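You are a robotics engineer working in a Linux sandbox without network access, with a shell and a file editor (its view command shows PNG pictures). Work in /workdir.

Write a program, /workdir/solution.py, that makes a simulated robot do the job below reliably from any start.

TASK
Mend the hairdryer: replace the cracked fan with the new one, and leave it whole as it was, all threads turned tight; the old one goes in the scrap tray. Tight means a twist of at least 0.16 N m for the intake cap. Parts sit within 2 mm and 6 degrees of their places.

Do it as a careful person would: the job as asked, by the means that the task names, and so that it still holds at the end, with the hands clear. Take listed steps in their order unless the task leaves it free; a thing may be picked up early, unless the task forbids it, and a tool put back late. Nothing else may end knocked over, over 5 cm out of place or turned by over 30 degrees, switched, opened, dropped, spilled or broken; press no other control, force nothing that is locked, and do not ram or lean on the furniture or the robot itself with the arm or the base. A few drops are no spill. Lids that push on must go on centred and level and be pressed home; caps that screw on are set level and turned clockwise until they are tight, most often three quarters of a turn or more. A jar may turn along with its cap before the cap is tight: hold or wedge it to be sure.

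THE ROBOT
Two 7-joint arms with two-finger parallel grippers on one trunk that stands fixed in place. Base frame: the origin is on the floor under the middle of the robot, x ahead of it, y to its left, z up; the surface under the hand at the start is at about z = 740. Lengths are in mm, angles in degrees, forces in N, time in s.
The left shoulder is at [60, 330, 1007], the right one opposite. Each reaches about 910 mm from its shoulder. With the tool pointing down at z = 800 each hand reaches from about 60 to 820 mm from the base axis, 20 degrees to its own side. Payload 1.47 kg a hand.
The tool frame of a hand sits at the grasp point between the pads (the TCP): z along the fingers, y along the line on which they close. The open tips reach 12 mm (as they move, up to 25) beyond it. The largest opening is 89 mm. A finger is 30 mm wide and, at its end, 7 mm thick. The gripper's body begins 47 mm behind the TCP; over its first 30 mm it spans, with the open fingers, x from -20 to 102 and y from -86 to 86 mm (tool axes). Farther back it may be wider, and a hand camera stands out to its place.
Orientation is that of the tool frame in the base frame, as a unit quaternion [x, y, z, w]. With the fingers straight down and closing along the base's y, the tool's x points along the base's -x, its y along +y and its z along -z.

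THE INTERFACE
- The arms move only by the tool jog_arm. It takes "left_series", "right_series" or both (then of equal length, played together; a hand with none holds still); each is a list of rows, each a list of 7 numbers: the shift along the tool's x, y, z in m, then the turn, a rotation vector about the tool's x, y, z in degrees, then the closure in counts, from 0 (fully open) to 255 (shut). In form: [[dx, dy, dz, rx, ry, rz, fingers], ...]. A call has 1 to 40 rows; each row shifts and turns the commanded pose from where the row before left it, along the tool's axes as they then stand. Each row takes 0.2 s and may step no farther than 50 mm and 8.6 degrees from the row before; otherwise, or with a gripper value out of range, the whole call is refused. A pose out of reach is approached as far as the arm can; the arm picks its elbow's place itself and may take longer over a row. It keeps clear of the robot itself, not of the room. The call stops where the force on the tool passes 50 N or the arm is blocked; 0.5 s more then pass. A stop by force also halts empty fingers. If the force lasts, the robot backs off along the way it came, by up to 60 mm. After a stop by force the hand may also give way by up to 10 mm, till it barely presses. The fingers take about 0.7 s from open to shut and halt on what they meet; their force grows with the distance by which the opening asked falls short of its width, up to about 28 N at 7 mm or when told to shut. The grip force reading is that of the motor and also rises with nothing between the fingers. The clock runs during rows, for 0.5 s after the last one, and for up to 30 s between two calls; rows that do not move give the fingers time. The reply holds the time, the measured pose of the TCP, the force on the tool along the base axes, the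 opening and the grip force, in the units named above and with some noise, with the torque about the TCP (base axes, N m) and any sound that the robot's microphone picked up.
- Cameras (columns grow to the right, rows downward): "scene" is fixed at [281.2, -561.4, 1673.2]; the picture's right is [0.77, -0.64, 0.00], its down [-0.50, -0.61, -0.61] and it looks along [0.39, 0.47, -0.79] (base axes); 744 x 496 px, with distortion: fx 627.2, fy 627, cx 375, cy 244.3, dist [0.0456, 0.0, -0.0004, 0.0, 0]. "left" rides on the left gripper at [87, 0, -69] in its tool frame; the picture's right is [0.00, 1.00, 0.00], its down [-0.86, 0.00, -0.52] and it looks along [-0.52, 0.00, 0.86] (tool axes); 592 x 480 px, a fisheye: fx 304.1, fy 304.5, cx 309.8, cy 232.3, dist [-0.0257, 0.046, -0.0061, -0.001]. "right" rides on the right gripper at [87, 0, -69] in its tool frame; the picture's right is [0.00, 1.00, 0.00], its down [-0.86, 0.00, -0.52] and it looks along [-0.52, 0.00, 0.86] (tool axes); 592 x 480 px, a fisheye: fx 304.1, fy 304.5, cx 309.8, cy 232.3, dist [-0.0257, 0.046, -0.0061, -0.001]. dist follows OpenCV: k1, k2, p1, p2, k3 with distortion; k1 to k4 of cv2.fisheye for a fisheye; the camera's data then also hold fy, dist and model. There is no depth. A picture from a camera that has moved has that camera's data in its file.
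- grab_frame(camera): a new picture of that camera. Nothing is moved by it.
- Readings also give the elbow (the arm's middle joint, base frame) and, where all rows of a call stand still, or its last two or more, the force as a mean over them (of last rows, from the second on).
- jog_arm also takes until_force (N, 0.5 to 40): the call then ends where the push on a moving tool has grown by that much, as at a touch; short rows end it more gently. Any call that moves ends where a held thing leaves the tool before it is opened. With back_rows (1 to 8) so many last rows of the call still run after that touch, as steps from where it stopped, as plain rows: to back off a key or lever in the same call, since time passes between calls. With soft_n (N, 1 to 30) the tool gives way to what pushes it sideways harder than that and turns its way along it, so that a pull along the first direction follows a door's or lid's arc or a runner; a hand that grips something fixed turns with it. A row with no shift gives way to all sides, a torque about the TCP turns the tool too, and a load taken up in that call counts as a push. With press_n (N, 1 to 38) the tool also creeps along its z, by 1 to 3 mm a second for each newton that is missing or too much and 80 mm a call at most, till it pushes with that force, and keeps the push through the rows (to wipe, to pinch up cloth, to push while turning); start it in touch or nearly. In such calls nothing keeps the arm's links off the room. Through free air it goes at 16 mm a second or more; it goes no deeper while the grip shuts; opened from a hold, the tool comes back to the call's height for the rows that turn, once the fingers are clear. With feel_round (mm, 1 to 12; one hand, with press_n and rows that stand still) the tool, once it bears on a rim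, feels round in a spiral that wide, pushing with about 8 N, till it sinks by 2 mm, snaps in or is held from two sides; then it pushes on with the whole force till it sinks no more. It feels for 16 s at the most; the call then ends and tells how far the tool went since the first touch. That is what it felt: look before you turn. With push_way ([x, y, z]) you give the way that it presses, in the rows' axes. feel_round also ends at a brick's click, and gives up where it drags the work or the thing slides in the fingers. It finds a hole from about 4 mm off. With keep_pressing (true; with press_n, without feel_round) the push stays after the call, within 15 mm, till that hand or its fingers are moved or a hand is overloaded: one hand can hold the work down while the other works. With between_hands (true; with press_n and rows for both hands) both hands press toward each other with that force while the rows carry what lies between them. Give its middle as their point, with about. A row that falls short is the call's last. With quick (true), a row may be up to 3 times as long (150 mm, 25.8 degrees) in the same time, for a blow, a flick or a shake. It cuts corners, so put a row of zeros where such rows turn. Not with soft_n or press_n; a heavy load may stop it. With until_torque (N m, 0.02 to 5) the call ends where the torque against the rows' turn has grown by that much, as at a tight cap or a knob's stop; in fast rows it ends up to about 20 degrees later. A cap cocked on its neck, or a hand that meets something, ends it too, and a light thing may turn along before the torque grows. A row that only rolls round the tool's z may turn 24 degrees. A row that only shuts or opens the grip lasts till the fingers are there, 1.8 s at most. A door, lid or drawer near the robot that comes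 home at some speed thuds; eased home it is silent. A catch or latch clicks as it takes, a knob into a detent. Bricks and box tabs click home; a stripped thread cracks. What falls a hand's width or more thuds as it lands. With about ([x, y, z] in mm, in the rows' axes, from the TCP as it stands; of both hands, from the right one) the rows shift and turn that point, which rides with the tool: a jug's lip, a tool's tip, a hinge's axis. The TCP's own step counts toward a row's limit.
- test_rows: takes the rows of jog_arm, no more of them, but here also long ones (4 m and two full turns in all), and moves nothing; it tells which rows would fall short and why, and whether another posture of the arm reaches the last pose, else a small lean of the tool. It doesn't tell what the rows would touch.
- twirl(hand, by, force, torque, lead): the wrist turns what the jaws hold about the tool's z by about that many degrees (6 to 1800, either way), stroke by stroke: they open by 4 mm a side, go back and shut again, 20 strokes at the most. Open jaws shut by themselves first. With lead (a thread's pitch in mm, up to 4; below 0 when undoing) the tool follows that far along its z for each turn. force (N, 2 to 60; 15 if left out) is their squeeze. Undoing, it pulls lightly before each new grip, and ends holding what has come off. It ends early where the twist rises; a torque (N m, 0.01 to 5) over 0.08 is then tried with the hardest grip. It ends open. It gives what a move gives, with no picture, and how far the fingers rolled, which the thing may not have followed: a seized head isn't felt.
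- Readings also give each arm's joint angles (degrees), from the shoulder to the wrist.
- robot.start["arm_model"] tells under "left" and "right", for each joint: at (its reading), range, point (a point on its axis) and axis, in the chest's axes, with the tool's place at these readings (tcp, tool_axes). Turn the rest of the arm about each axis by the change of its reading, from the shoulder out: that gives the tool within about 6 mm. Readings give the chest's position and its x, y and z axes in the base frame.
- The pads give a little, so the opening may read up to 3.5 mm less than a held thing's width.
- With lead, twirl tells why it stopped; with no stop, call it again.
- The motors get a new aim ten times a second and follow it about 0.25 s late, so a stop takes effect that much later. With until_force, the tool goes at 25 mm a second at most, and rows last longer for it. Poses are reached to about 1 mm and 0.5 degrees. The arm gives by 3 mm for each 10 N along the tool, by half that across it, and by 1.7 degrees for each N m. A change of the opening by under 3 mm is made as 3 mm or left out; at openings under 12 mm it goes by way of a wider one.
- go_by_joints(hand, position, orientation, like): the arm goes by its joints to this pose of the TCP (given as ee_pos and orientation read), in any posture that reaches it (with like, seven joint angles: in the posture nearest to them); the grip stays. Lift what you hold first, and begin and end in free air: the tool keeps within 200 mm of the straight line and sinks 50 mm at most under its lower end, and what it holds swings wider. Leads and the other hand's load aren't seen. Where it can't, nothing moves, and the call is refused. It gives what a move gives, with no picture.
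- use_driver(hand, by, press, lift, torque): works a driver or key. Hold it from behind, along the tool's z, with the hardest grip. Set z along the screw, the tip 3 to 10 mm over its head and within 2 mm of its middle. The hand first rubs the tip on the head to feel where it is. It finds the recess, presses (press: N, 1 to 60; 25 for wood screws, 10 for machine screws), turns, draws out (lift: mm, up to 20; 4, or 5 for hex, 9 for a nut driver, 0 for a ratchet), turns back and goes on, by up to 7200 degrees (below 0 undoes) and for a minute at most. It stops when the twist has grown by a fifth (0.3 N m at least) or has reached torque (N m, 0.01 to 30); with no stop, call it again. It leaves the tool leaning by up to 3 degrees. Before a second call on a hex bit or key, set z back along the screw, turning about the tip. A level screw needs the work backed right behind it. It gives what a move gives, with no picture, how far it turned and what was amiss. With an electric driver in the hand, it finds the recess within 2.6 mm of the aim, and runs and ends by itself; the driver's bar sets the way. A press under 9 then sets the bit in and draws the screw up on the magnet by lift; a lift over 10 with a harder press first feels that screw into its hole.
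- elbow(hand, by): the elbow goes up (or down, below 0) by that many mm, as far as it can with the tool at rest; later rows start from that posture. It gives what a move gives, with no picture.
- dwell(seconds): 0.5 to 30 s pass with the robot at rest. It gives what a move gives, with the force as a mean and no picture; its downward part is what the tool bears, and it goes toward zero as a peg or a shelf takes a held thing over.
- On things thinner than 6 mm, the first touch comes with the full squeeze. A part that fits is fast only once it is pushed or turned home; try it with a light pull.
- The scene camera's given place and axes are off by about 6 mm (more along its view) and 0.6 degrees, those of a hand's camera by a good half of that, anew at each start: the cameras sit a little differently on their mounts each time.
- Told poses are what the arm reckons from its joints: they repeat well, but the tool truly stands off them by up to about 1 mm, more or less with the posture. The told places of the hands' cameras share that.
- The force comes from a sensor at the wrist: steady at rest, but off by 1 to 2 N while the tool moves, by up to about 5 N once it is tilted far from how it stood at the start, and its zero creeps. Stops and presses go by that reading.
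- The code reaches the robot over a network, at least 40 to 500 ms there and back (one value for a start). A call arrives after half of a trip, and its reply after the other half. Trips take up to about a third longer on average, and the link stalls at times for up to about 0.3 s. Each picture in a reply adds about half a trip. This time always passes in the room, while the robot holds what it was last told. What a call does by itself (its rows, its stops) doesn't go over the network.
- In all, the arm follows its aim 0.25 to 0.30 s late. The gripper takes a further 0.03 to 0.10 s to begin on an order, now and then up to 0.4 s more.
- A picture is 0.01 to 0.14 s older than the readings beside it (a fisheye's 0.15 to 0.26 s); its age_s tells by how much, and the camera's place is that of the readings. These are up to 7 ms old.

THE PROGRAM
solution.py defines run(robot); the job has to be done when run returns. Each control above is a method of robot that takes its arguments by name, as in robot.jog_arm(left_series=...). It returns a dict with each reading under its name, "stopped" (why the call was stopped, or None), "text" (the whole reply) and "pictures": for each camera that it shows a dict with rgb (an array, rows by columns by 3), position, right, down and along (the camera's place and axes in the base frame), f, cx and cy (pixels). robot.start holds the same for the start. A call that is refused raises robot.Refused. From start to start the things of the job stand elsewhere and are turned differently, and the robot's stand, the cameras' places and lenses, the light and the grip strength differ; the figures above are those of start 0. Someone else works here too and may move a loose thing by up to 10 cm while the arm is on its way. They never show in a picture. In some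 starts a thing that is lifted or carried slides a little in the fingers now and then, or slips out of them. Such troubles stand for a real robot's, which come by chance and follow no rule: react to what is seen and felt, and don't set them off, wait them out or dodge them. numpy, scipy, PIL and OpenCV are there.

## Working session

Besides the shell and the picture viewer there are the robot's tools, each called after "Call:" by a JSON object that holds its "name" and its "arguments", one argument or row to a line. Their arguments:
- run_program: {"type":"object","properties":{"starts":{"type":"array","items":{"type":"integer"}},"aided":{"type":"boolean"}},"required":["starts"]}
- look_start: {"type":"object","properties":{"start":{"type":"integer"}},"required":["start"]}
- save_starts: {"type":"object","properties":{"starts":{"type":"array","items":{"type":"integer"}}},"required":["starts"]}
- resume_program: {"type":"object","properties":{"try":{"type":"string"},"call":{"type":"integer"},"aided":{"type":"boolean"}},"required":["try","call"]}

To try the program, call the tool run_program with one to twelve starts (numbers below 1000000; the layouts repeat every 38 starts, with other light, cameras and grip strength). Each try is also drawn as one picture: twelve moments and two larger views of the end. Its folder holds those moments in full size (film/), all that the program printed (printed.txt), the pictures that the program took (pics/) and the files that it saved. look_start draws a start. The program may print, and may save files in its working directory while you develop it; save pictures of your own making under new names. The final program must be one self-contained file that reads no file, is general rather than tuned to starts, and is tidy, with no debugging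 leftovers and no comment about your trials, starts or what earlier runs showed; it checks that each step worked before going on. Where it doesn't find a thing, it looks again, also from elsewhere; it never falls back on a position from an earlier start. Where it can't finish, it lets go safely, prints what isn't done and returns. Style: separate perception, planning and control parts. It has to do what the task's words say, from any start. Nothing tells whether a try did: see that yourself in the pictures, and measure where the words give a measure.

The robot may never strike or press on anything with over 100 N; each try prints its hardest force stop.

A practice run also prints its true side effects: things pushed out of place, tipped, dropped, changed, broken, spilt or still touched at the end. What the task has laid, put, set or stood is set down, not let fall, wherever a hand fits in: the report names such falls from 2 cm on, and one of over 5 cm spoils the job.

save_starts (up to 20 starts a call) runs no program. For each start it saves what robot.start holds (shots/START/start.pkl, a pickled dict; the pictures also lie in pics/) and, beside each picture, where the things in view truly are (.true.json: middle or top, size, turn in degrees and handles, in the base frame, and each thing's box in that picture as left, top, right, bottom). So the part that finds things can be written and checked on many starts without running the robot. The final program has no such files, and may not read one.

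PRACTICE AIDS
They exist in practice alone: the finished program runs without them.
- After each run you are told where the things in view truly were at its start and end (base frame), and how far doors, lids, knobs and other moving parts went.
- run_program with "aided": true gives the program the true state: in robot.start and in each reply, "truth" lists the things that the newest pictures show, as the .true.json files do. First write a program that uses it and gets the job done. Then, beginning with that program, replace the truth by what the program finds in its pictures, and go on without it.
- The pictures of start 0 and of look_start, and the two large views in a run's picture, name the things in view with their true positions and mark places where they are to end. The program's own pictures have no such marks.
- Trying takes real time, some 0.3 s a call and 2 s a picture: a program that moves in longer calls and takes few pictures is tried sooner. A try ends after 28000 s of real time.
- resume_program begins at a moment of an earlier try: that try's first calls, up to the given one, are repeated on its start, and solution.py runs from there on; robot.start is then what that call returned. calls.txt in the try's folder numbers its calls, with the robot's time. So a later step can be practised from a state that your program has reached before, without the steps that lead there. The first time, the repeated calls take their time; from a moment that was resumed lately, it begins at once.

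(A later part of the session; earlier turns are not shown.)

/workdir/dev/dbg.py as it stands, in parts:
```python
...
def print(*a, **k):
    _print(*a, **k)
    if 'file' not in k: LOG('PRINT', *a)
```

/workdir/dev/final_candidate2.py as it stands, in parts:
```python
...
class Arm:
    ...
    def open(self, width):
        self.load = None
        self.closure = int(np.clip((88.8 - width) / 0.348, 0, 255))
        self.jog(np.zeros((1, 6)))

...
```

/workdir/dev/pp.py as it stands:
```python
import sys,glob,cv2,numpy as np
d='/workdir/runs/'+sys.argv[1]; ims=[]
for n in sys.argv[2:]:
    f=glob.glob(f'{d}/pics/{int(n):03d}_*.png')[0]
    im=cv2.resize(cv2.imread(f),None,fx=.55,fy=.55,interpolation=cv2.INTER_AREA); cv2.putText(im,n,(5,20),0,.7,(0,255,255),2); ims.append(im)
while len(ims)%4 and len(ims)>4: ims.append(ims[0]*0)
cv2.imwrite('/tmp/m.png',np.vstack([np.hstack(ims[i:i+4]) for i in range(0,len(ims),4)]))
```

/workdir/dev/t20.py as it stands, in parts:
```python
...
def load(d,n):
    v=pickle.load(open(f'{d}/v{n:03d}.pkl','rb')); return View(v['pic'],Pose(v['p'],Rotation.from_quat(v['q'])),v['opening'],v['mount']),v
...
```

View /tmp/m.png

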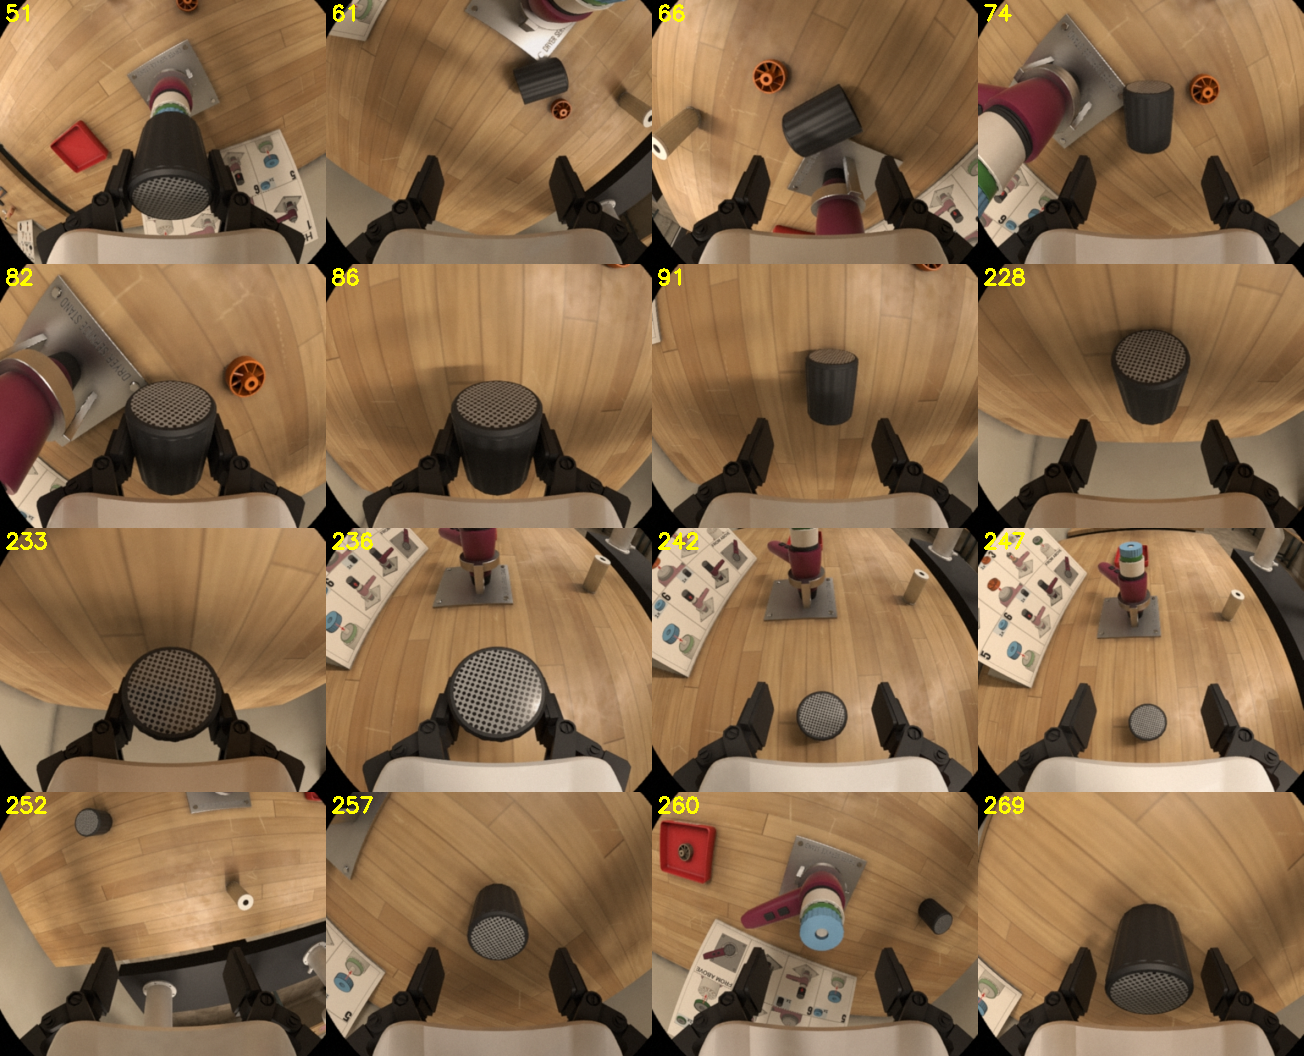

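Call:
{"name": "run_program", "arguments": {
  "starts": [206,207,208,209,210,211,212,213,214,215,216,217],
  "aided": false
}}

```text
start 206: the program ran to its end; ended at 493 s after 197 calls; force stops 0; side effects: none; picture: runs/049_start206/film.png
truly, at the start (base frame, mm): new fan middle [514.0, 86.0, 751.0], turned 173.0 degrees; intake cap middle [655.0, 50.0, 901.0], turned -90.0 degrees; scrap top [675.0, -260.0, 744.0], turned -90.0 degrees; sediment cartridge middle [405.0, 50.0, 782.0], turned -101.0 degrees
truly, at the end (base frame, mm): intake cap middle [655.0, 50.0, 901.0], turned 89.0 degrees; cracked fan middle [679.0, -258.0, 755.0], turned -132.0 degrees; scrap top [675.0, -260.0, 744.0], turned -90.0 degrees; scrap tray middle [675.0, -260.0, 754.0], turned -90.0 degrees
The new fan is in, the cap is tight and the cracked fan is in the scrap tray.

start 207: the program ran to its end; ended at 459 s after 175 calls; force stops 0; side effects: none; picture: runs/049_start207/film.png
truly, at the start (base frame, mm): new fan middle [663.0, 261.0, 751.0], turned 1.0 degrees; intake cap middle [605.0, 50.0, 901.0], turned -90.0 degrees; scrap top [625.0, -260.0, 744.0], turned -90.0 degrees; sediment cartridge middle [355.0, 50.0, 782.0], turned -101.0 degrees
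truly, at the end (base frame, mm): intake cap middle [605.0, 50.0, 901.0], turned 89.0 degrees; cracked fan middle [629.0, -260.0, 755.0], turned -117.0 degrees; scrap top [625.0, -260.0, 744.0], turned -90.0 degrees; scrap tray middle [625.0, -260.0, 754.0], turned -90.0 degrees
The new fan is in, the cap is tight and the cracked fan is in the scrap tray.

start 208: the program ran to its end; ended at 467 s after 178 calls; force stops 0; side effects: none; picture: runs/049_start208/film.png
truly, at the start (base frame, mm): new fan middle [613.0, 252.0, 751.0], turned 112.0 degrees; intake cap middle [605.0, 50.0, 901.0], turned -90.0 degrees; scrap top [625.0, -260.0, 744.0], turned -90.0 degrees; sediment cartridge middle [355.0, 50.0, 782.0], turned -101.0 degrees
truly, at the end (base frame, mm): intake cap middle [605.0, 50.0, 901.0], turned 92.0 degrees; cracked fan middle [624.0, -261.0, 755.0], turned -112.0 degrees; scrap top [625.0, -260.0, 744.0], turned -90.0 degrees; scrap tray middle [625.0, -260.0, 754.0], turned -90.0 degrees
The new fan is in, the cap is tight and the cracked fan is in the scrap tray.

start 209: the program ran to its end; ended at 477 s after 196 calls; force stops 0; side effects: none; picture: runs/049_start209/film.png
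truly, at the start (base frame, mm): new fan middle [548.0, 215.0, 751.0], turned 134.0 degrees; intake cap middle [605.0, 100.0, 901.0], turned -90.0 degrees; scrap top [625.0, -210.0, 744.0], turned -90.0 degrees; sediment cartridge middle [355.0, 100.0, 782.0], turned -101.0 degrees
truly, at the end (base frame, mm): intake cap middle [605.0, 100.0, 901.0], turned 83.0 degrees; cracked fan middle [629.0, -210.0, 755.0], turned -137.0 degrees; scrap top [625.0, -210.0, 744.0], turned -90.0 degrees; scrap tray middle [625.0, -210.0, 754.0], turned -90.0 degrees; sediment cartridge middle [355.0, 100.0, 782.0], turned -101.0 degrees
The new fan is in, the cap is tight and the cracked fan is in the scrap tray.

start 210: the program ran to its end; ended at 489 s after 194 calls; force stops 0; side effects: none; picture: runs/049_start210/film.png
truly, at the start (base frame, mm): new fan middle [585.0, 227.0, 751.0], turned 129.0 degrees; intake cap middle [655.0, 100.0, 901.0], turned -90.0 degrees; scrap top [675.0, -210.0, 744.0], turned -90.0 degrees; sediment cartridge middle [405.0, 100.0, 782.0], turned -101.0 degrees
truly, at the end (base frame, mm): intake cap middle [655.0, 100.0, 901.0], turned 88.0 degrees; cracked fan middle [675.0, -211.0, 755.0], turned -133.0 degrees; scrap top [675.0, -210.0, 744.0], turned -90.0 degrees; scrap tray middle [675.0, -210.0, 754.0], turned -90.0 degrees; sediment cartridge middle [405.0, 100.0, 782.0], turned -101.0 degrees
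The new fan is in, the cap is tight and the cracked fan is in the scrap tray.

start 211: the program ran to its end; ended at 481 s after 193 calls; force stops 0; side effects: none; picture: runs/049_start211/film.png
truly, at the start (base frame, mm): new fan middle [498.0, 76.0, 751.0], turned 73.0 degrees; intake cap middle [605.0, 100.0, 901.0], turned -90.0 degrees; scrap top [625.0, -210.0, 744.0], turned -90.0 degrees; sediment cartridge middle [355.0, 100.0, 782.0], turned -101.0 degrees
truly, at the end (base frame, mm): intake cap middle [605.0, 100.0, 901.0], turned 95.0 degrees; cracked fan middle [625.0, -209.0, 755.0], turned -133.0 degrees; scrap top [625.0, -210.0, 744.0], turned -90.0 degrees; scrap tray middle [625.0, -210.0, 754.0], turned -90.0 degrees; sediment cartridge middle [355.0, 100.0, 782.0], turned -101.0 degrees
The new fan is in, the cap is tight and the cracked fan is in the scrap tray.

start 212: the program ran to its end; ended at 449 s after 173 calls; force stops 0; side effects: none; picture: runs/049_start212/film.png
truly, at the start (base frame, mm): new fan middle [525.0, 246.0, 751.0], turned -178.0 degrees; intake cap middle [605.0, 50.0, 901.0], turned -90.0 degrees; scrap top [625.0, -260.0, 744.0], turned -90.0 degrees; sediment cartridge middle [355.0, 50.0, 782.0], turned -101.0 degrees
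truly, at the end (base frame, mm): intake cap middle [605.0, 50.0, 901.0], turned 89.0 degrees; cracked fan middle [626.0, -260.0, 755.0], turned -118.0 degrees; scrap top [625.0, -260.0, 744.0], turned -90.0 degrees; scrap tray middle [625.0, -260.0, 754.0], turned -90.0 degrees
The new fan is in, the cap is tight and the cracked fan is in the scrap tray.

start 213: the program ran to its end; ended at 556 s after 193 calls; force stops 0; side effects: none; picture: runs/049_start213/film.png
truly, at the start (base frame, mm): new fan middle [499.0, 259.0, 751.0], turned -53.0 degrees; intake cap middle [655.0, 100.0, 901.0], turned -90.0 degrees; scrap top [675.0, -210.0, 744.0], turned -90.0 degrees; sediment cartridge middle [405.0, 100.0, 782.0], turned -101.0 degrees
truly, at the end (base frame, mm): intake cap middle [655.0, 100.0, 901.0], turned 89.0 degrees; cracked fan middle [680.0, -211.0, 755.0], turned -133.0 degrees; scrap top [675.0, -210.0, 744.0], turned -90.0 degrees; scrap tray middle [675.0, -210.0, 754.0], turned -90.0 degrees; sediment cartridge middle [405.0, 100.0, 782.0], turned -101.0 degrees
The new fan is in, the cap is tight and the cracked fan is in the scrap tray.

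start 214: the program ran to its end; ended at 452 s after 175 calls; force stops 0; side effects: none; picture: runs/049_start214/film.png
truly, at the start (base frame, mm): new fan middle [625.0, 190.0, 751.0], turned 131.0 degrees; intake cap middle [605.0, 50.0, 901.0], turned -90.0 degrees; scrap top [625.0, -260.0, 744.0], turned -90.0 degrees; sediment cartridge middle [355.0, 50.0, 782.0], turned -101.0 degrees
truly, at the end (base frame, mm): intake cap middle [605.0, 50.0, 901.0], turned 92.0 degrees; cracked fan middle [630.0, -260.0, 755.0], turned -118.0 degrees; scrap top [625.0, -260.0, 744.0], turned -90.0 degrees; scrap tray middle [625.0, -260.0, 754.0], turned -90.0 degrees
The new fan is in, the cap is tight and the cracked fan is in the scrap tray.

start 215: the program ran to its end; ended at 503 s after 180 calls; force stops 0; side effects: none; picture: runs/049_start215/film.png
truly, at the start (base frame, mm): new fan middle [487.0, 159.0, 751.0], turned 54.0 degrees; intake cap middle [605.0, 50.0, 901.0], turned -90.0 degrees; scrap top [625.0, -260.0, 744.0], turned -90.0 degrees; sediment cartridge middle [355.0, 50.0, 782.0], turned -101.0 degrees
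truly, at the end (base frame, mm): intake cap middle [605.0, 50.0, 901.0], turned 90.0 degrees; cracked fan middle [624.0, -260.0, 755.0], turned -118.0 degrees; scrap top [625.0, -260.0, 744.0], turned -90.0 degrees; scrap tray middle [625.0, -260.0, 754.0], turned -90.0 degrees
The new fan is in, the cap is tight and the cracked fan is in the scrap tray.

start 216: the program ran to its end; ended at 527 s after 198 calls; force stops 0; side effects: none; picture: runs/049_start216/film.png
truly, at the start (base frame, mm): new fan middle [680.0, 147.0, 751.0], turned -62.0 degrees; intake cap middle [605.0, 50.0, 901.0], turned -90.0 degrees; scrap top [625.0, -260.0, 744.0], turned -90.0 degrees; sediment cartridge middle [355.0, 50.0, 782.0], turned -101.0 degrees
truly, at the end (base frame, mm): intake cap middle [605.0, 50.0, 901.0], turned 90.0 degrees; cracked fan middle [629.0, -259.0, 755.0], turned -117.0 degrees; scrap top [625.0, -260.0, 744.0], turned -90.0 degrees; scrap tray middle [625.0, -260.0, 754.0], turned -90.0 degrees
The new fan is in, the cap is tight and the cracked fan is in the scrap tray.

start 217: the program ran to its end; ended at 470 s after 178 calls; force stops 0; side effects: none; picture: runs/049_start217/film.png
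truly, at the start (base frame, mm): new fan middle [468.0, 205.0, 751.0], turned -62.0 degrees; intake cap middle [605.0, 0.0, 901.0], turned -90.0 degrees; scrap top [625.0, -310.0, 744.0], turned -90.0 degrees; sediment cartridge middle [355.0, 0.0, 782.0], turned -101.0 degrees
truly, at the end (base frame, mm): intake cap middle [605.0, 0.0, 901.0], turned 91.0 degrees; cracked fan middle [625.0, -310.0, 755.0], turned -119.0 degrees; scrap top [625.0, -310.0, 744.0], turned -90.0 degrees; scrap tray middle [625.0, -310.0, 754.0], turned -90.0 degrees
The new fan is in, the cap is tight and the cracked fan is in the scrap tray.
```

Call:
{"name": "run_program", "arguments": {
  "starts": [218,219,220,221,222,223,224,225,226,227,228,229],
  "aided": false
}}

```text
start 218: the program ran to its end; ended at 649 s after 283 calls; force stops 0; side effects: none; picture: runs/050_start218/film.png
truly, at the start (base frame, mm): new fan middle [683.0, 68.0, 751.0], turned 170.0 degrees; intake cap middle [605.0, -50.0, 901.0], turned -90.0 degrees; scrap top [625.0, -360.0, 744.0], turned -90.0 degrees; sediment cartridge middle [355.0, -50.0, 782.0], turned -101.0 degrees
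truly, at the end (base frame, mm): new fan middle [605.0, -50.0, 890.0], turned -60.0 degrees; fan guard middle [605.0, -50.0, 900.0], turned -90.0 degrees; lint screen middle [605.0, -50.0, 910.0], turned -90.0 degrees; air filter middle [605.0, -50.0, 922.0], turned -90.0 degrees; intake cap middle [605.0, -50.0, 901.0], turned -91.0 degrees; cracked fan middle [626.0, -360.0, 755.0], turned -105.0 degrees; scrap top [625.0, -360.0, 744.0], turned -90.0 degrees; scrap tray middle [625.0, -360.0, 754.0], turned -90.0 degrees
Trying again: the new fan slipped out of the fingers.
Trying again: the right hand fell 109 mm short.
Trying again: the right hand fell 109 mm short.
The new fan is in, the cap is tight and the cracked fan is in the scrap tray.

start 219: the program ran to its end; ended at 725 s after 280 calls; force stops 0; side effects: none; picture: runs/050_start219/film.png
truly, at the start (base frame, mm): new fan middle [521.0, 67.0, 751.0], turned -46.0 degrees; intake cap middle [655.0, 50.0, 901.0], turned -90.0 degrees; scrap top [675.0, -260.0, 744.0], turned -90.0 degrees; sediment cartridge middle [405.0, 50.0, 782.0], turned -101.0 degrees
truly, at the end (base frame, mm): intake cap middle [655.0, 50.0, 901.0], turned -80.0 degrees; cracked fan middle [675.0, -261.0, 755.0], turned -132.0 degrees; scrap top [675.0, -260.0, 744.0], turned -90.0 degrees; scrap tray middle [675.0, -260.0, 754.0], turned -90.0 degrees
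Trying again: the intake cap slipped out of the fingers.
Trying again: the intake cap doesn't show on the dryer.
Trying again: the intake cap slipped out of the fingers.
Trying again: the intake cap doesn't show where it was put.
The new fan is in, the cap is tight and the cracked fan is in the scrap tray.

start 220: the program ran to its end; ended at 451 s after 178 calls; force stops 0; side effects: none; picture: runs/050_start220/film.png
truly, at the start (base frame, mm): new fan middle [628.0, 138.0, 751.0], turned -177.0 degrees; intake cap middle [605.0, 0.0, 901.0], turned -90.0 degrees; scrap top [625.0, -310.0, 744.0], turned -90.0 degrees; sediment cartridge middle [355.0, 0.0, 782.0], turned -101.0 degrees
truly, at the end (base frame, mm): intake cap middle [605.0, 0.0, 901.0], turned 91.0 degrees; cracked fan middle [630.0, -311.0, 755.0], turned -104.0 degrees; scrap top [625.0, -310.0, 744.0], turned -90.0 degrees; scrap tray middle [625.0, -310.0, 754.0], turned -90.0 degrees
The new fan is in, the cap is tight and the cracked fan is in the scrap tray.

start 221: the program ran to its end; ended at 481 s after 194 calls; force stops 0; side effects: none; picture: runs/050_start221/film.png
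truly, at the start (base frame, mm): new fan middle [597.0, 219.0, 751.0], turned -142.0 degrees; intake cap middle [655.0, 100.0, 901.0], turned -90.0 degrees; scrap top [675.0, -210.0, 744.0], turned -90.0 degrees; sediment cartridge middle [405.0, 100.0, 782.0], turned -101.0 degrees
truly, at the end (base frame, mm): intake cap middle [655.0, 100.0, 901.0], turned 60.0 degrees; cracked fan middle [681.0, -210.0, 755.0], turned -118.0 degrees; scrap top [675.0, -210.0, 744.0], turned -90.0 degrees; scrap tray middle [675.0, -210.0, 754.0], turned -90.0 degrees; sediment cartridge middle [405.0, 100.0, 782.0], turned -101.0 degrees
The new fan is in, the cap is tight and the cracked fan is in the scrap tray.

start 222: the program ran to its end; ended at 523 s after 180 calls; force stops 0; side effects: none; picture: runs/050_start222/film.png
truly, at the start (base frame, mm): new fan middle [549.0, 228.0, 751.0], turned -172.0 degrees; intake cap middle [605.0, 50.0, 901.0], turned -90.0 degrees; scrap top [625.0, -260.0, 744.0], turned -90.0 degrees; sediment cartridge middle [355.0, 50.0, 782.0], turned -101.0 degrees
truly, at the end (base frame, mm): intake cap middle [605.0, 50.0, 901.0], turned 89.0 degrees; cracked fan middle [630.0, -261.0, 755.0], turned -114.0 degrees; scrap top [625.0, -260.0, 744.0], turned -90.0 degrees; scrap tray middle [625.0, -260.0, 754.0], turned -90.0 degrees
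The new fan is in, the cap is tight and the cracked fan is in the scrap tray.

start 223: the program ran to its end; ended at 473 s after 194 calls; force stops 0; side effects: none; picture: runs/050_start223/film.png
truly, at the start (base frame, mm): new fan middle [622.0, 248.0, 751.0], turned 108.0 degrees; intake cap middle [655.0, 100.0, 901.0], turned -90.0 degrees; scrap top [675.0, -210.0, 744.0], turned -90.0 degrees; sediment cartridge middle [405.0, 100.0, 782.0], turned -101.0 degrees
truly, at the end (base frame, mm): intake cap middle [655.0, 100.0, 901.0], turned 89.0 degrees; cracked fan middle [679.0, -210.0, 755.0], turned -133.0 degrees; scrap top [675.0, -210.0, 744.0], turned -90.0 degrees; scrap tray middle [675.0, -210.0, 754.0], turned -90.0 degrees; sediment cartridge middle [405.0, 100.0, 782.0], turned -101.0 degrees
The new fan is in, the cap is tight and the cracked fan is in the scrap tray.

start 224: the program ran to its end; ended at 540 s after 213 calls; force stops 0; side effects: none; picture: runs/050_start224/film.png
truly, at the start (base frame, mm): new fan middle [705.0, 285.0, 751.0], turned 171.0 degrees; intake cap middle [655.0, 50.0, 901.0], turned -90.0 degrees; scrap top [675.0, -260.0, 744.0], turned -90.0 degrees; sediment cartridge middle [405.0, 50.0, 782.0], turned -101.0 degrees
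truly, at the end (base frame, mm): intake cap middle [655.0, 50.0, 901.0], turned 90.0 degrees; cracked fan middle [680.0, -261.0, 755.0], turned -132.0 degrees; scrap top [675.0, -260.0, 744.0], turned -90.0 degrees; scrap tray middle [675.0, -260.0, 754.0], turned -90.0 degrees
Trying again: the new fan slipped out of the fingers.
The new fan is in, the cap is tight and the cracked fan is in the scrap tray.

start 225: the program ran to its end; ended at 481 s after 190 calls; force stops 0; side effects: none; picture: runs/050_start225/film.png
truly, at the start (base frame, mm): new fan middle [537.0, 201.0, 751.0], turned 68.0 degrees; intake cap middle [605.0, 0.0, 901.0], turned -90.0 degrees; scrap top [625.0, -310.0, 744.0], turned -90.0 degrees; sediment cartridge middle [355.0, 0.0, 782.0], turned -101.0 degrees
truly, at the end (base frame, mm): intake cap middle [605.0, 0.0, 901.0], turned 91.0 degrees; cracked fan middle [630.0, -311.0, 755.0], turned -119.0 degrees; scrap top [625.0, -310.0, 744.0], turned -90.0 degrees; scrap tray middle [625.0, -310.0, 754.0], turned -90.0 degrees
Trying again: the new fan has moved.
The new fan is in, the cap is tight and the cracked fan is in the scrap tray.

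start 226: the program ran to its end; ended at 529 s after 196 calls; force stops 0; side effects: none; picture: runs/050_start226/film.png
truly, at the start (base frame, mm): new fan middle [481.0, 182.0, 751.0], turned 158.0 degrees; intake cap middle [655.0, 50.0, 901.0], turned -90.0 degrees; scrap top [675.0, -260.0, 744.0], turned -90.0 degrees; sediment cartridge middle [405.0, 50.0, 782.0], turned -101.0 degrees
truly, at the end (base frame, mm): intake cap middle [655.0, 50.0, 901.0], turned 89.0 degrees; cracked fan middle [676.0, -260.0, 755.0], turned -132.0 degrees; scrap top [675.0, -260.0, 744.0], turned -90.0 degrees; scrap tray middle [675.0, -260.0, 754.0], turned -90.0 degrees
The new fan is in, the cap is tight and the cracked fan is in the scrap tray.

start 227: the program ran to its end; ended at 505 s after 195 calls; force stops 0; side effects: none; picture: runs/050_start227/film.png
truly, at the start (base frame, mm): new fan middle [509.0, 206.0, 751.0], turned 125.0 degrees; intake cap middle [605.0, 50.0, 901.0], turned -90.0 degrees; scrap top [625.0, -260.0, 744.0], turned -90.0 degrees; sediment cartridge middle [355.0, 50.0, 782.0], turned -101.0 degrees
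truly, at the end (base frame, mm): intake cap middle [605.0, 50.0, 901.0], turned 90.0 degrees; cracked fan middle [630.0, -259.0, 755.0], turned -118.0 degrees; scrap top [625.0, -260.0, 744.0], turned -90.0 degrees; scrap tray middle [625.0, -260.0, 754.0], turned -90.0 degrees
Trying again: the new fan slipped out of the fingers.
The new fan is in, the cap is tight and the cracked fan is in the scrap tray.

start 228: the program ran to its end; ended at 440 s after 173 calls; force stops 0; side effects: none; picture: runs/050_start228/film.png
truly, at the start (base frame, mm): new fan middle [567.0, 68.0, 751.0], turned 18.0 degrees; intake cap middle [655.0, -50.0, 901.0], turned -90.0 degrees; scrap top [675.0, -360.0, 744.0], turned -90.0 degrees; sediment cartridge middle [405.0, -50.0, 782.0], turned -101.0 degrees
truly, at the end (base frame, mm): new fan middle [655.0, -50.0, 890.0], turned 21.0 degrees; intake cap middle [655.0, -50.0, 901.0], turned -91.0 degrees; cracked fan middle [680.0, -360.0, 755.0], turned -103.0 degrees; scrap top [675.0, -360.0, 744.0], turned -90.0 degrees; scrap tray middle [675.0, -360.0, 754.0], turned -90.0 degrees
The new fan is in, the cap is tight and the cracked fan is in the scrap tray.

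start 229: the program ran to its end; ended at 489 s after 181 calls; force stops 0; side effects: none; picture: runs/050_start229/film.png
truly, at the start (base frame, mm): new fan middle [686.0, 171.0, 751.0], turned 172.0 degrees; intake cap middle [605.0, 50.0, 901.0], turned -90.0 degrees; scrap top [625.0, -260.0, 744.0], turned -90.0 degrees; sediment cartridge middle [355.0, 50.0, 782.0], turned -101.0 degrees
truly, at the end (base frame, mm): intake cap middle [605.0, 50.0, 901.0], turned 89.0 degrees; cracked fan middle [629.0, -261.0, 755.0], turned -117.0 degrees; scrap top [625.0, -260.0, 744.0], turned -90.0 degrees; scrap tray middle [625.0, -260.0, 754.0], turned -90.0 degrees
The new fan is in, the cap is tight and the cracked fan is in the scrap tray.
```

```bash
cd /workdir/runs; for s in 218 219; do echo $s; ls 050_start$s/pics/*.png | xargs -n1 basename | tr '\n' ' ' | sed 's/\.png//g; s/_left/L/g; s/_right/R/g'; echo; grep dwell 050_start$s/calls.txt; done; python - <<'EOF'
import glob,json,numpy as np
for f in sorted(glob.glob('/workdir/runs/050_start218/pics/*.json'))[32:58]:
    j=json.load(open(f)); print(f.split('/')[-1][:-5],np.round(j['position']).astype(int),np.round(j['along'],2),np.round(j['right'],2))
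EOF
```

```text
218
000L 000R 000_scene 009L 012L 014L 018L 023R 026R 028R 032R 041R 050R 054R 060R 065R 071R 075R 081R 085R 091R 095R 100R 108L 111L 113L 116L 120L 125L 133R 136R 138R 141R 147R 150R 158R 162R 170R 174R 184L 186L 188L 191L 199L 204L 210L 212L 214L 217L 221L 226L 236R 238R 240R 243R 245R 247R 250R 256R 260R 262R 265R 268R 271R 273R 275R 281R 286R 288R 290R 293R 295R 297R 299R 319R 
120 296.5 s dwell
130 315.0 s dwell
141 337.7 s dwell
219
000L 000R 000_scene 011L 014L 017L 020L 026R 029R 031R 035R 047L 055L 066L 071L 077L 082L 086L 088L 091L 094L 101L 103L 110L 113L 115L 118L 125L 131L 136L 142L 147L 150L 153L 155L 158L 160L 166L 170L 176L 179L 185L 189L 195L 198L 203L 211R 213R 215R 219R 223R 228R 235L 237L 239L 242L 244L 247L 249L 255L 259L 261L 264L 267L 269L 271L 273L 279L 284L 286L 288L 291L 293L 295L 297L 317L 
49 164.0 s dwell
58 181.4 s dwell
78 231.3 s dwell
109 302.8 s dwell
141_right [465 117 862] [ 0.52 -0.03 -0.86] [ 0.05  1.   -0.01]
147_right [ 494   62 1015] [ 0.5  -0.16 -0.85] [ 0.3   0.95 -0.  ]
150_right [ 504   45 1011] [ 0.51 -0.09 -0.86] [0.19 0.98 0.  ]
158_right [578 138 969] [ 0.06 -0.82 -0.56] [1.   0.08 0.  ]
162_right [ 505   46 1011] [ 0.5  -0.1  -0.86] [ 0.19  0.98 -0.  ]
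170_right [578 138 970] [ 0.07 -0.82 -0.57] [1.   0.08 0.  ]
174_right [ 506   45 1011] [ 0.5  -0.1  -0.86] [0.19 0.98 0.  ]
184_left [588 144 853] [ 0.01 -0.88 -0.48] [ 1.    0.01 -0.  ]
186_left [588 143 809] [ 0.01 -0.88 -0.48] [ 1.    0.01 -0.  ]
188_left [588 144 788] [ 0.   -0.88 -0.48] [ 1.    0.01 -0.  ]
191_left [588 145 818] [ 0.01 -0.88 -0.48] [ 1.    0.01 -0.  ]
199_left [565 148 906] [-0.2  -0.44 -0.88] [-0.91  0.41 -0.  ]
204_left [566 148 952] [-0.19 -0.44 -0.88] [-0.92  0.4  -0.  ]
210_left [493  15 869] [ 0.36  0.8  -0.49] [-0.91  0.41  0.  ]
212_left [494  16 825] [ 0.36  0.8  -0.48] [-0.91  0.41 -0.  ]
214_left [494  16 788] [ 0.36  0.8  -0.49] [-0.91  0.41  0.  ]
217_left [494  16 818] [ 0.36  0.8  -0.49] [-0.91  0.41  0.  ]
221_left [562 140 898] [-0.2  -0.44 -0.88] [-0.92  0.4   0.  ]
226_left [562 139 936] [-0.2  -0.44 -0.88] [-0.92  0.4   0.  ]
236_right [479 161 903] [ 0.44 -0.27 -0.86] [0.54 0.84 0.  ]
238_right [479 161 860] [ 0.44 -0.27 -0.86] [0.54 0.84 0.  ]
240_right [479 160 834] [ 0.44 -0.27 -0.86] [0.54 0.84 0.  ]
243_right [478 161 863] [ 0.44 -0.28 -0.85] [ 0.54  0.84 -0.  ]
245_right [ 495   61 1021] [ 0.49 -0.16 -0.86] [0.31 0.95 0.  ]
247_right [ 526  -25 1018] [ 0.47 -0.16 -0.87] [ 0.3   0.95 -0.  ]
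250_right [525 -24 994] [ 0.48 -0.16 -0.86] [ 0.31  0.95 -0.  ]
```

```bash
cd /workdir/runs; python ../dev/pp.py 050_start218 138 141 147 150 158 162 184 191 199 204 210 221 226 236 243 256; sed -n 115,145p 050_start218/calls.txt | tr '\n' ';'
```

```text
115 289.6 s jog_arm;116 289.6 s grab_frame;117 292.2 s jog_arm;118 293.4 s jog_arm;119 294.5 s jog_arm;120 296.5 s dwell;121 297.5 s jog_arm;122 297.6 s grab_frame;123 302.1 s jog_arm;124 302.1 s grab_frame;125 306.3 s jog_arm;126 309.2 s jog_arm;127 311.1 s jog_arm;128 311.9 s jog_arm;129 312.9 s jog_arm;130 315.0 s dwell;131 316.0 s jog_arm;132 316.1 s grab_frame;133 322.0 s jog_arm;134 324.4 s jog_arm;135 324.5 s grab_frame;136 329.3 s jog_arm;137 331.9 s jog_arm;138 333.9 s jog_arm;139 334.6 s jog_arm;140 335.7 s jog_arm;141 337.7 s dwell;142 338.8 s jog_arm;143 338.8 s grab_frame;144 344.9 s jog_arm;145 347.3 s jog_arm;
```

View /tmp/m.png

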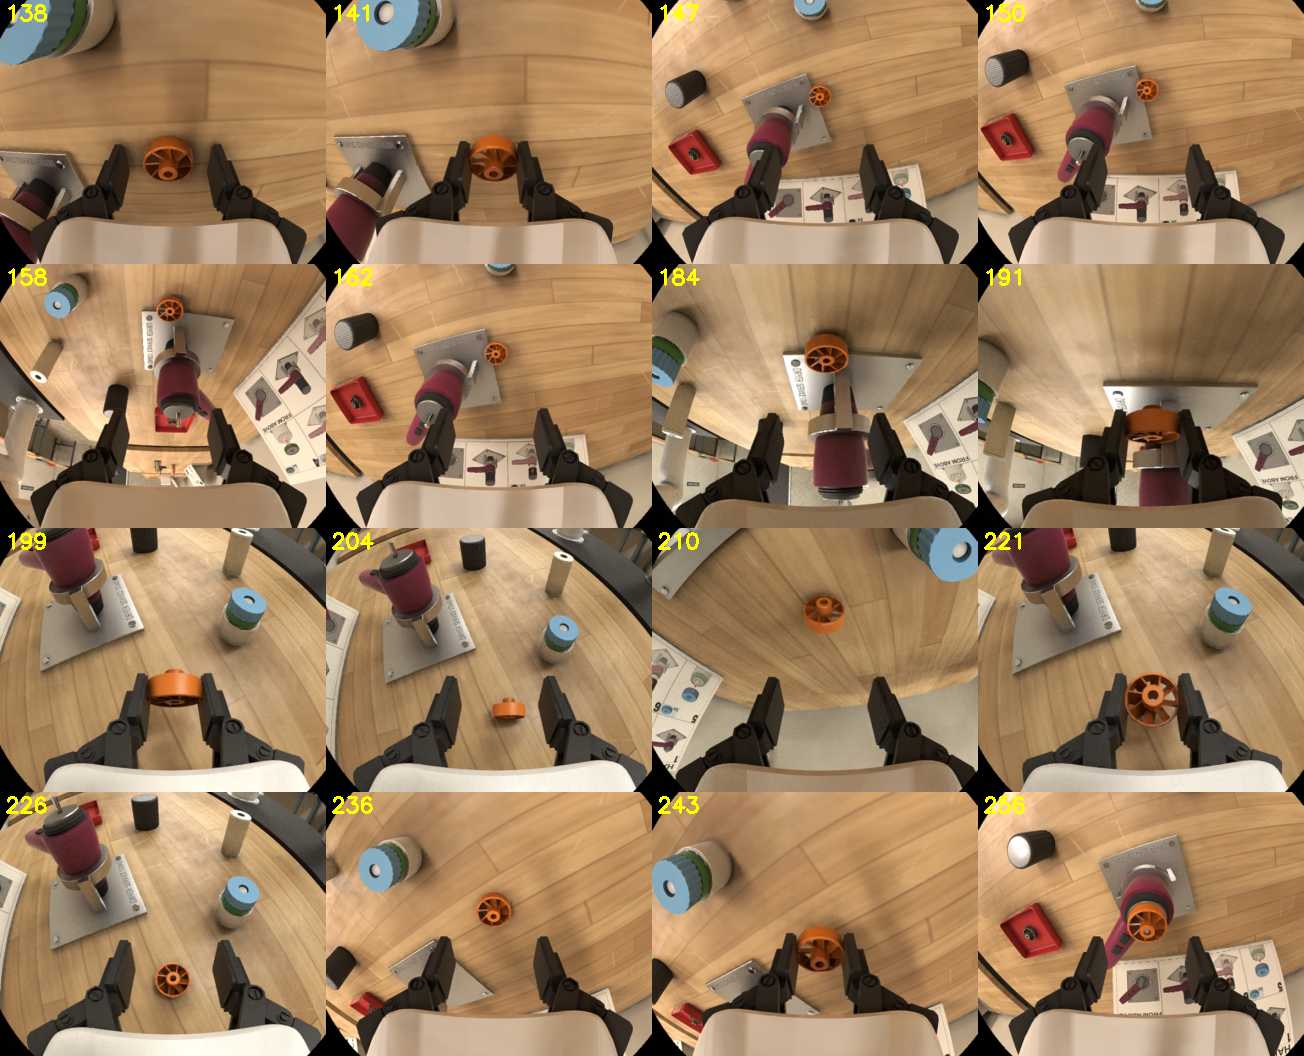

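```bash
cd /workdir/runs; python ../dev/pp.py 050_start219 55 66 71 77 82 91 101 103 118 131 136 142 147 150 160 317; grep -H Trying 04[6-9]_start*/printed.txt 050_start*/printed.txt | sed 's/.*_start//; s/.printed.txt:Trying again://' ; cat 04[6-9]_start*/printed.txt 050_start*/printed.txt | grep -c 'The new fan is in'; md5sum ../solution.py ../dev/final_candidate2.py 050_start229/solution.py; grep -n '#' ../solution.py | grep -v -- '-----' | cut -c1-150
```

```text
172 the cracked fan slipped out of the fingers.
173 the new fan has moved.
176 the intake cap has moved.
185 the new fan slipped out of the fingers.
185 the new fan slipped out of the fingers.
189 the intake cap slipped out of the fingers.
194 the new fan slipped out of the fingers.
197 the intake cap slipped out of the fingers.
197 the intake cap doesn't show where it was put.
202 the intake cap slipped out of the fingers.
202 the new fan has moved.
202 the intake cap doesn't show where it was put.
218 the new fan slipped out of the fingers.
218 the right hand fell 109 mm short.
218 the right hand fell 109 mm short.
219 the intake cap slipped out of the fingers.
219 the intake cap doesn't show on the dryer.
219 the intake cap slipped out of the fingers.
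219 the intake cap doesn't show where it was put.
224 the new fan slipped out of the fingers.
225 the new fan has moved.
227 the new fan slipped out of the fingers.
60
ca9c0a0112dd4b615fc3244549129276  ../solution.py
ca9c0a0112dd4b615fc3244549129276  ../dev/final_candidate2.py
ca9c0a0112dd4b615fc3244549129276  050_start229/solution.py
17:TIGHT = 0.24   # N m that the wrist has to read on the cap: the 0.16 asked for, and a margin
18:HOME = 0.34    # N m at which the hand stops turning the cap
21:DOWN = Rotation.from_quat([0, 1, 0, 0])    # the tool, pointing down
22:CAMERA_AT = np.array([86.7, 0.0, -69.7])   # in the tool's frame
23:FINGER_TIP = 24                            # how far the tips reach beyond the TCP round a part
57:# Perception: cameras and colours
189:    solids: tuple   # (inner radius, outer radius, bottom, top)
190:    rings: tuple    # circular edges that show in a picture: (radius, height)
290:    grip: float         # the TCP's height over its foot when it is held
291:    seat: float         # its foot's height in its place on the dryer
292:    entry: float        # its foot's height when it just clears what is under it there
293:    pose: Pose = None   # of its foot; None while it is held or lost
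390:# Perception: the table seen from above
461:    # What hides a broad stretch of the table is the instruction card, which leans back from its foot.
474:        self.tried = []   # grasps made or attempted; a new attempt prefers another
536:# Planning: stances, free spots and routes
542:LEANS = (-30, 60)   # how far the tool can lean near the table, camera down and camera up
627:    charts[-20] = cv2.erode(charts[0], disc(5)) - 8   # a last resort: the chart errs on the safe side
687:            cost += 60 * abs(hold.turn.apply(UP)[1])   # a part that leans toward a finger would be pinched askew
706:    lift = UP * max(0, -lowest)   # leaning fingers may meet the floor before the part does
739:# Control: one arm
756:        self.load, self.hold = None, None   # the part in the fingers, and its pose in the tool's frame
878:# Control: the job
890:        self.fitter = None   # the hand that works at the dryer
891:        self.busy = None     # the arm that is away from its rest
902:    # Getting about
918:            chart += max(0, arm.load.overlap - 15)   # room for it to slide in the fingers
924:    # Looking
1028:            # One view tells depth and tilt less well than the grasp did, so these are kept.
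1033:    # Taking parts
1109:    # Putting parts
1213:    # Seeing a step through
```

View /tmp/m.png

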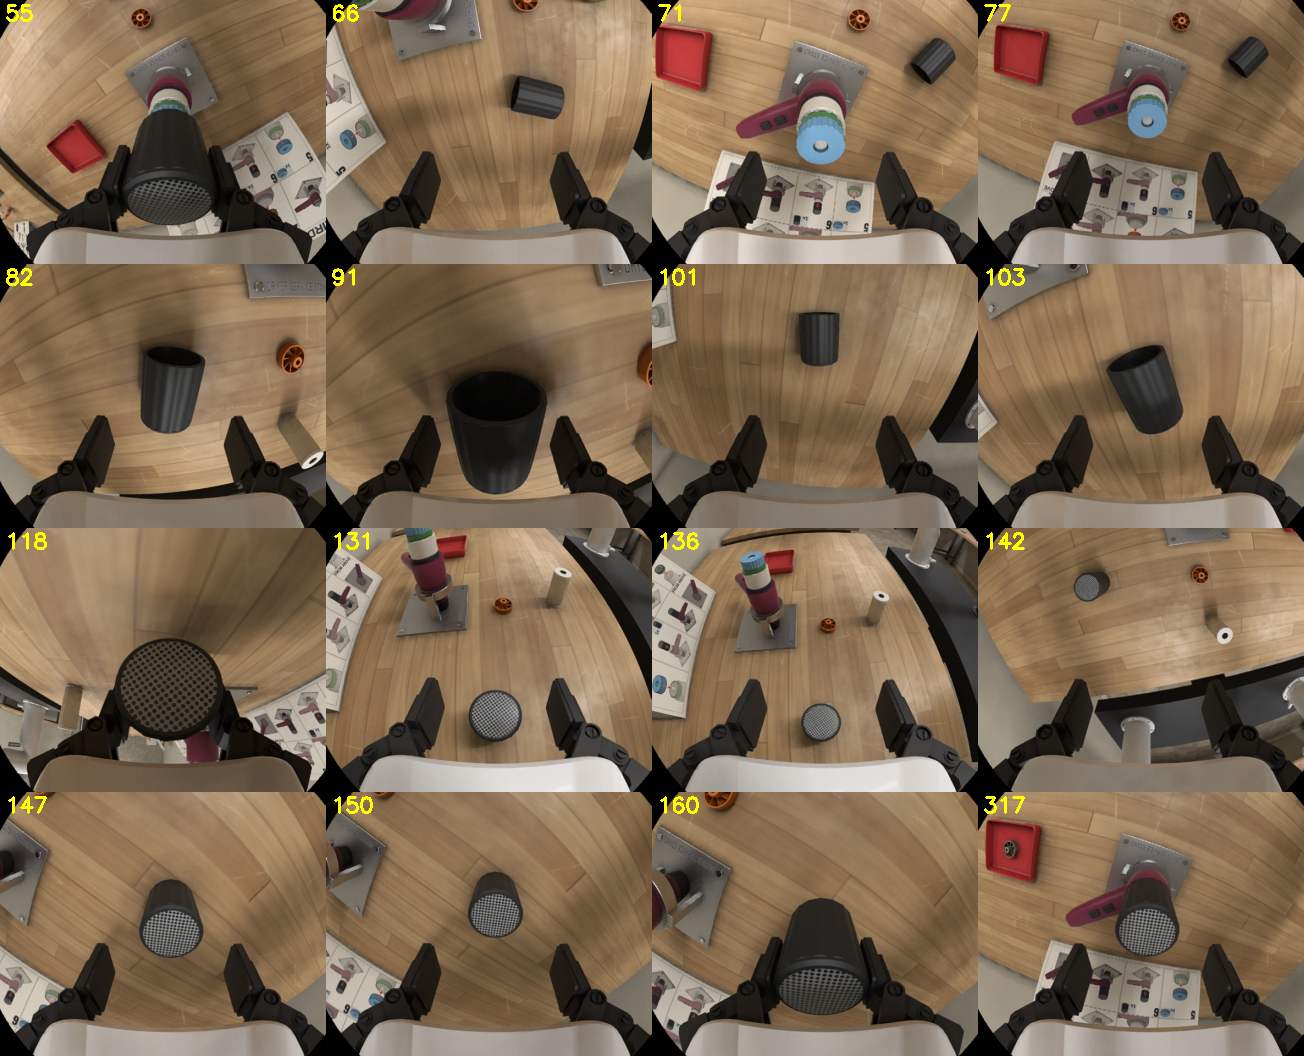

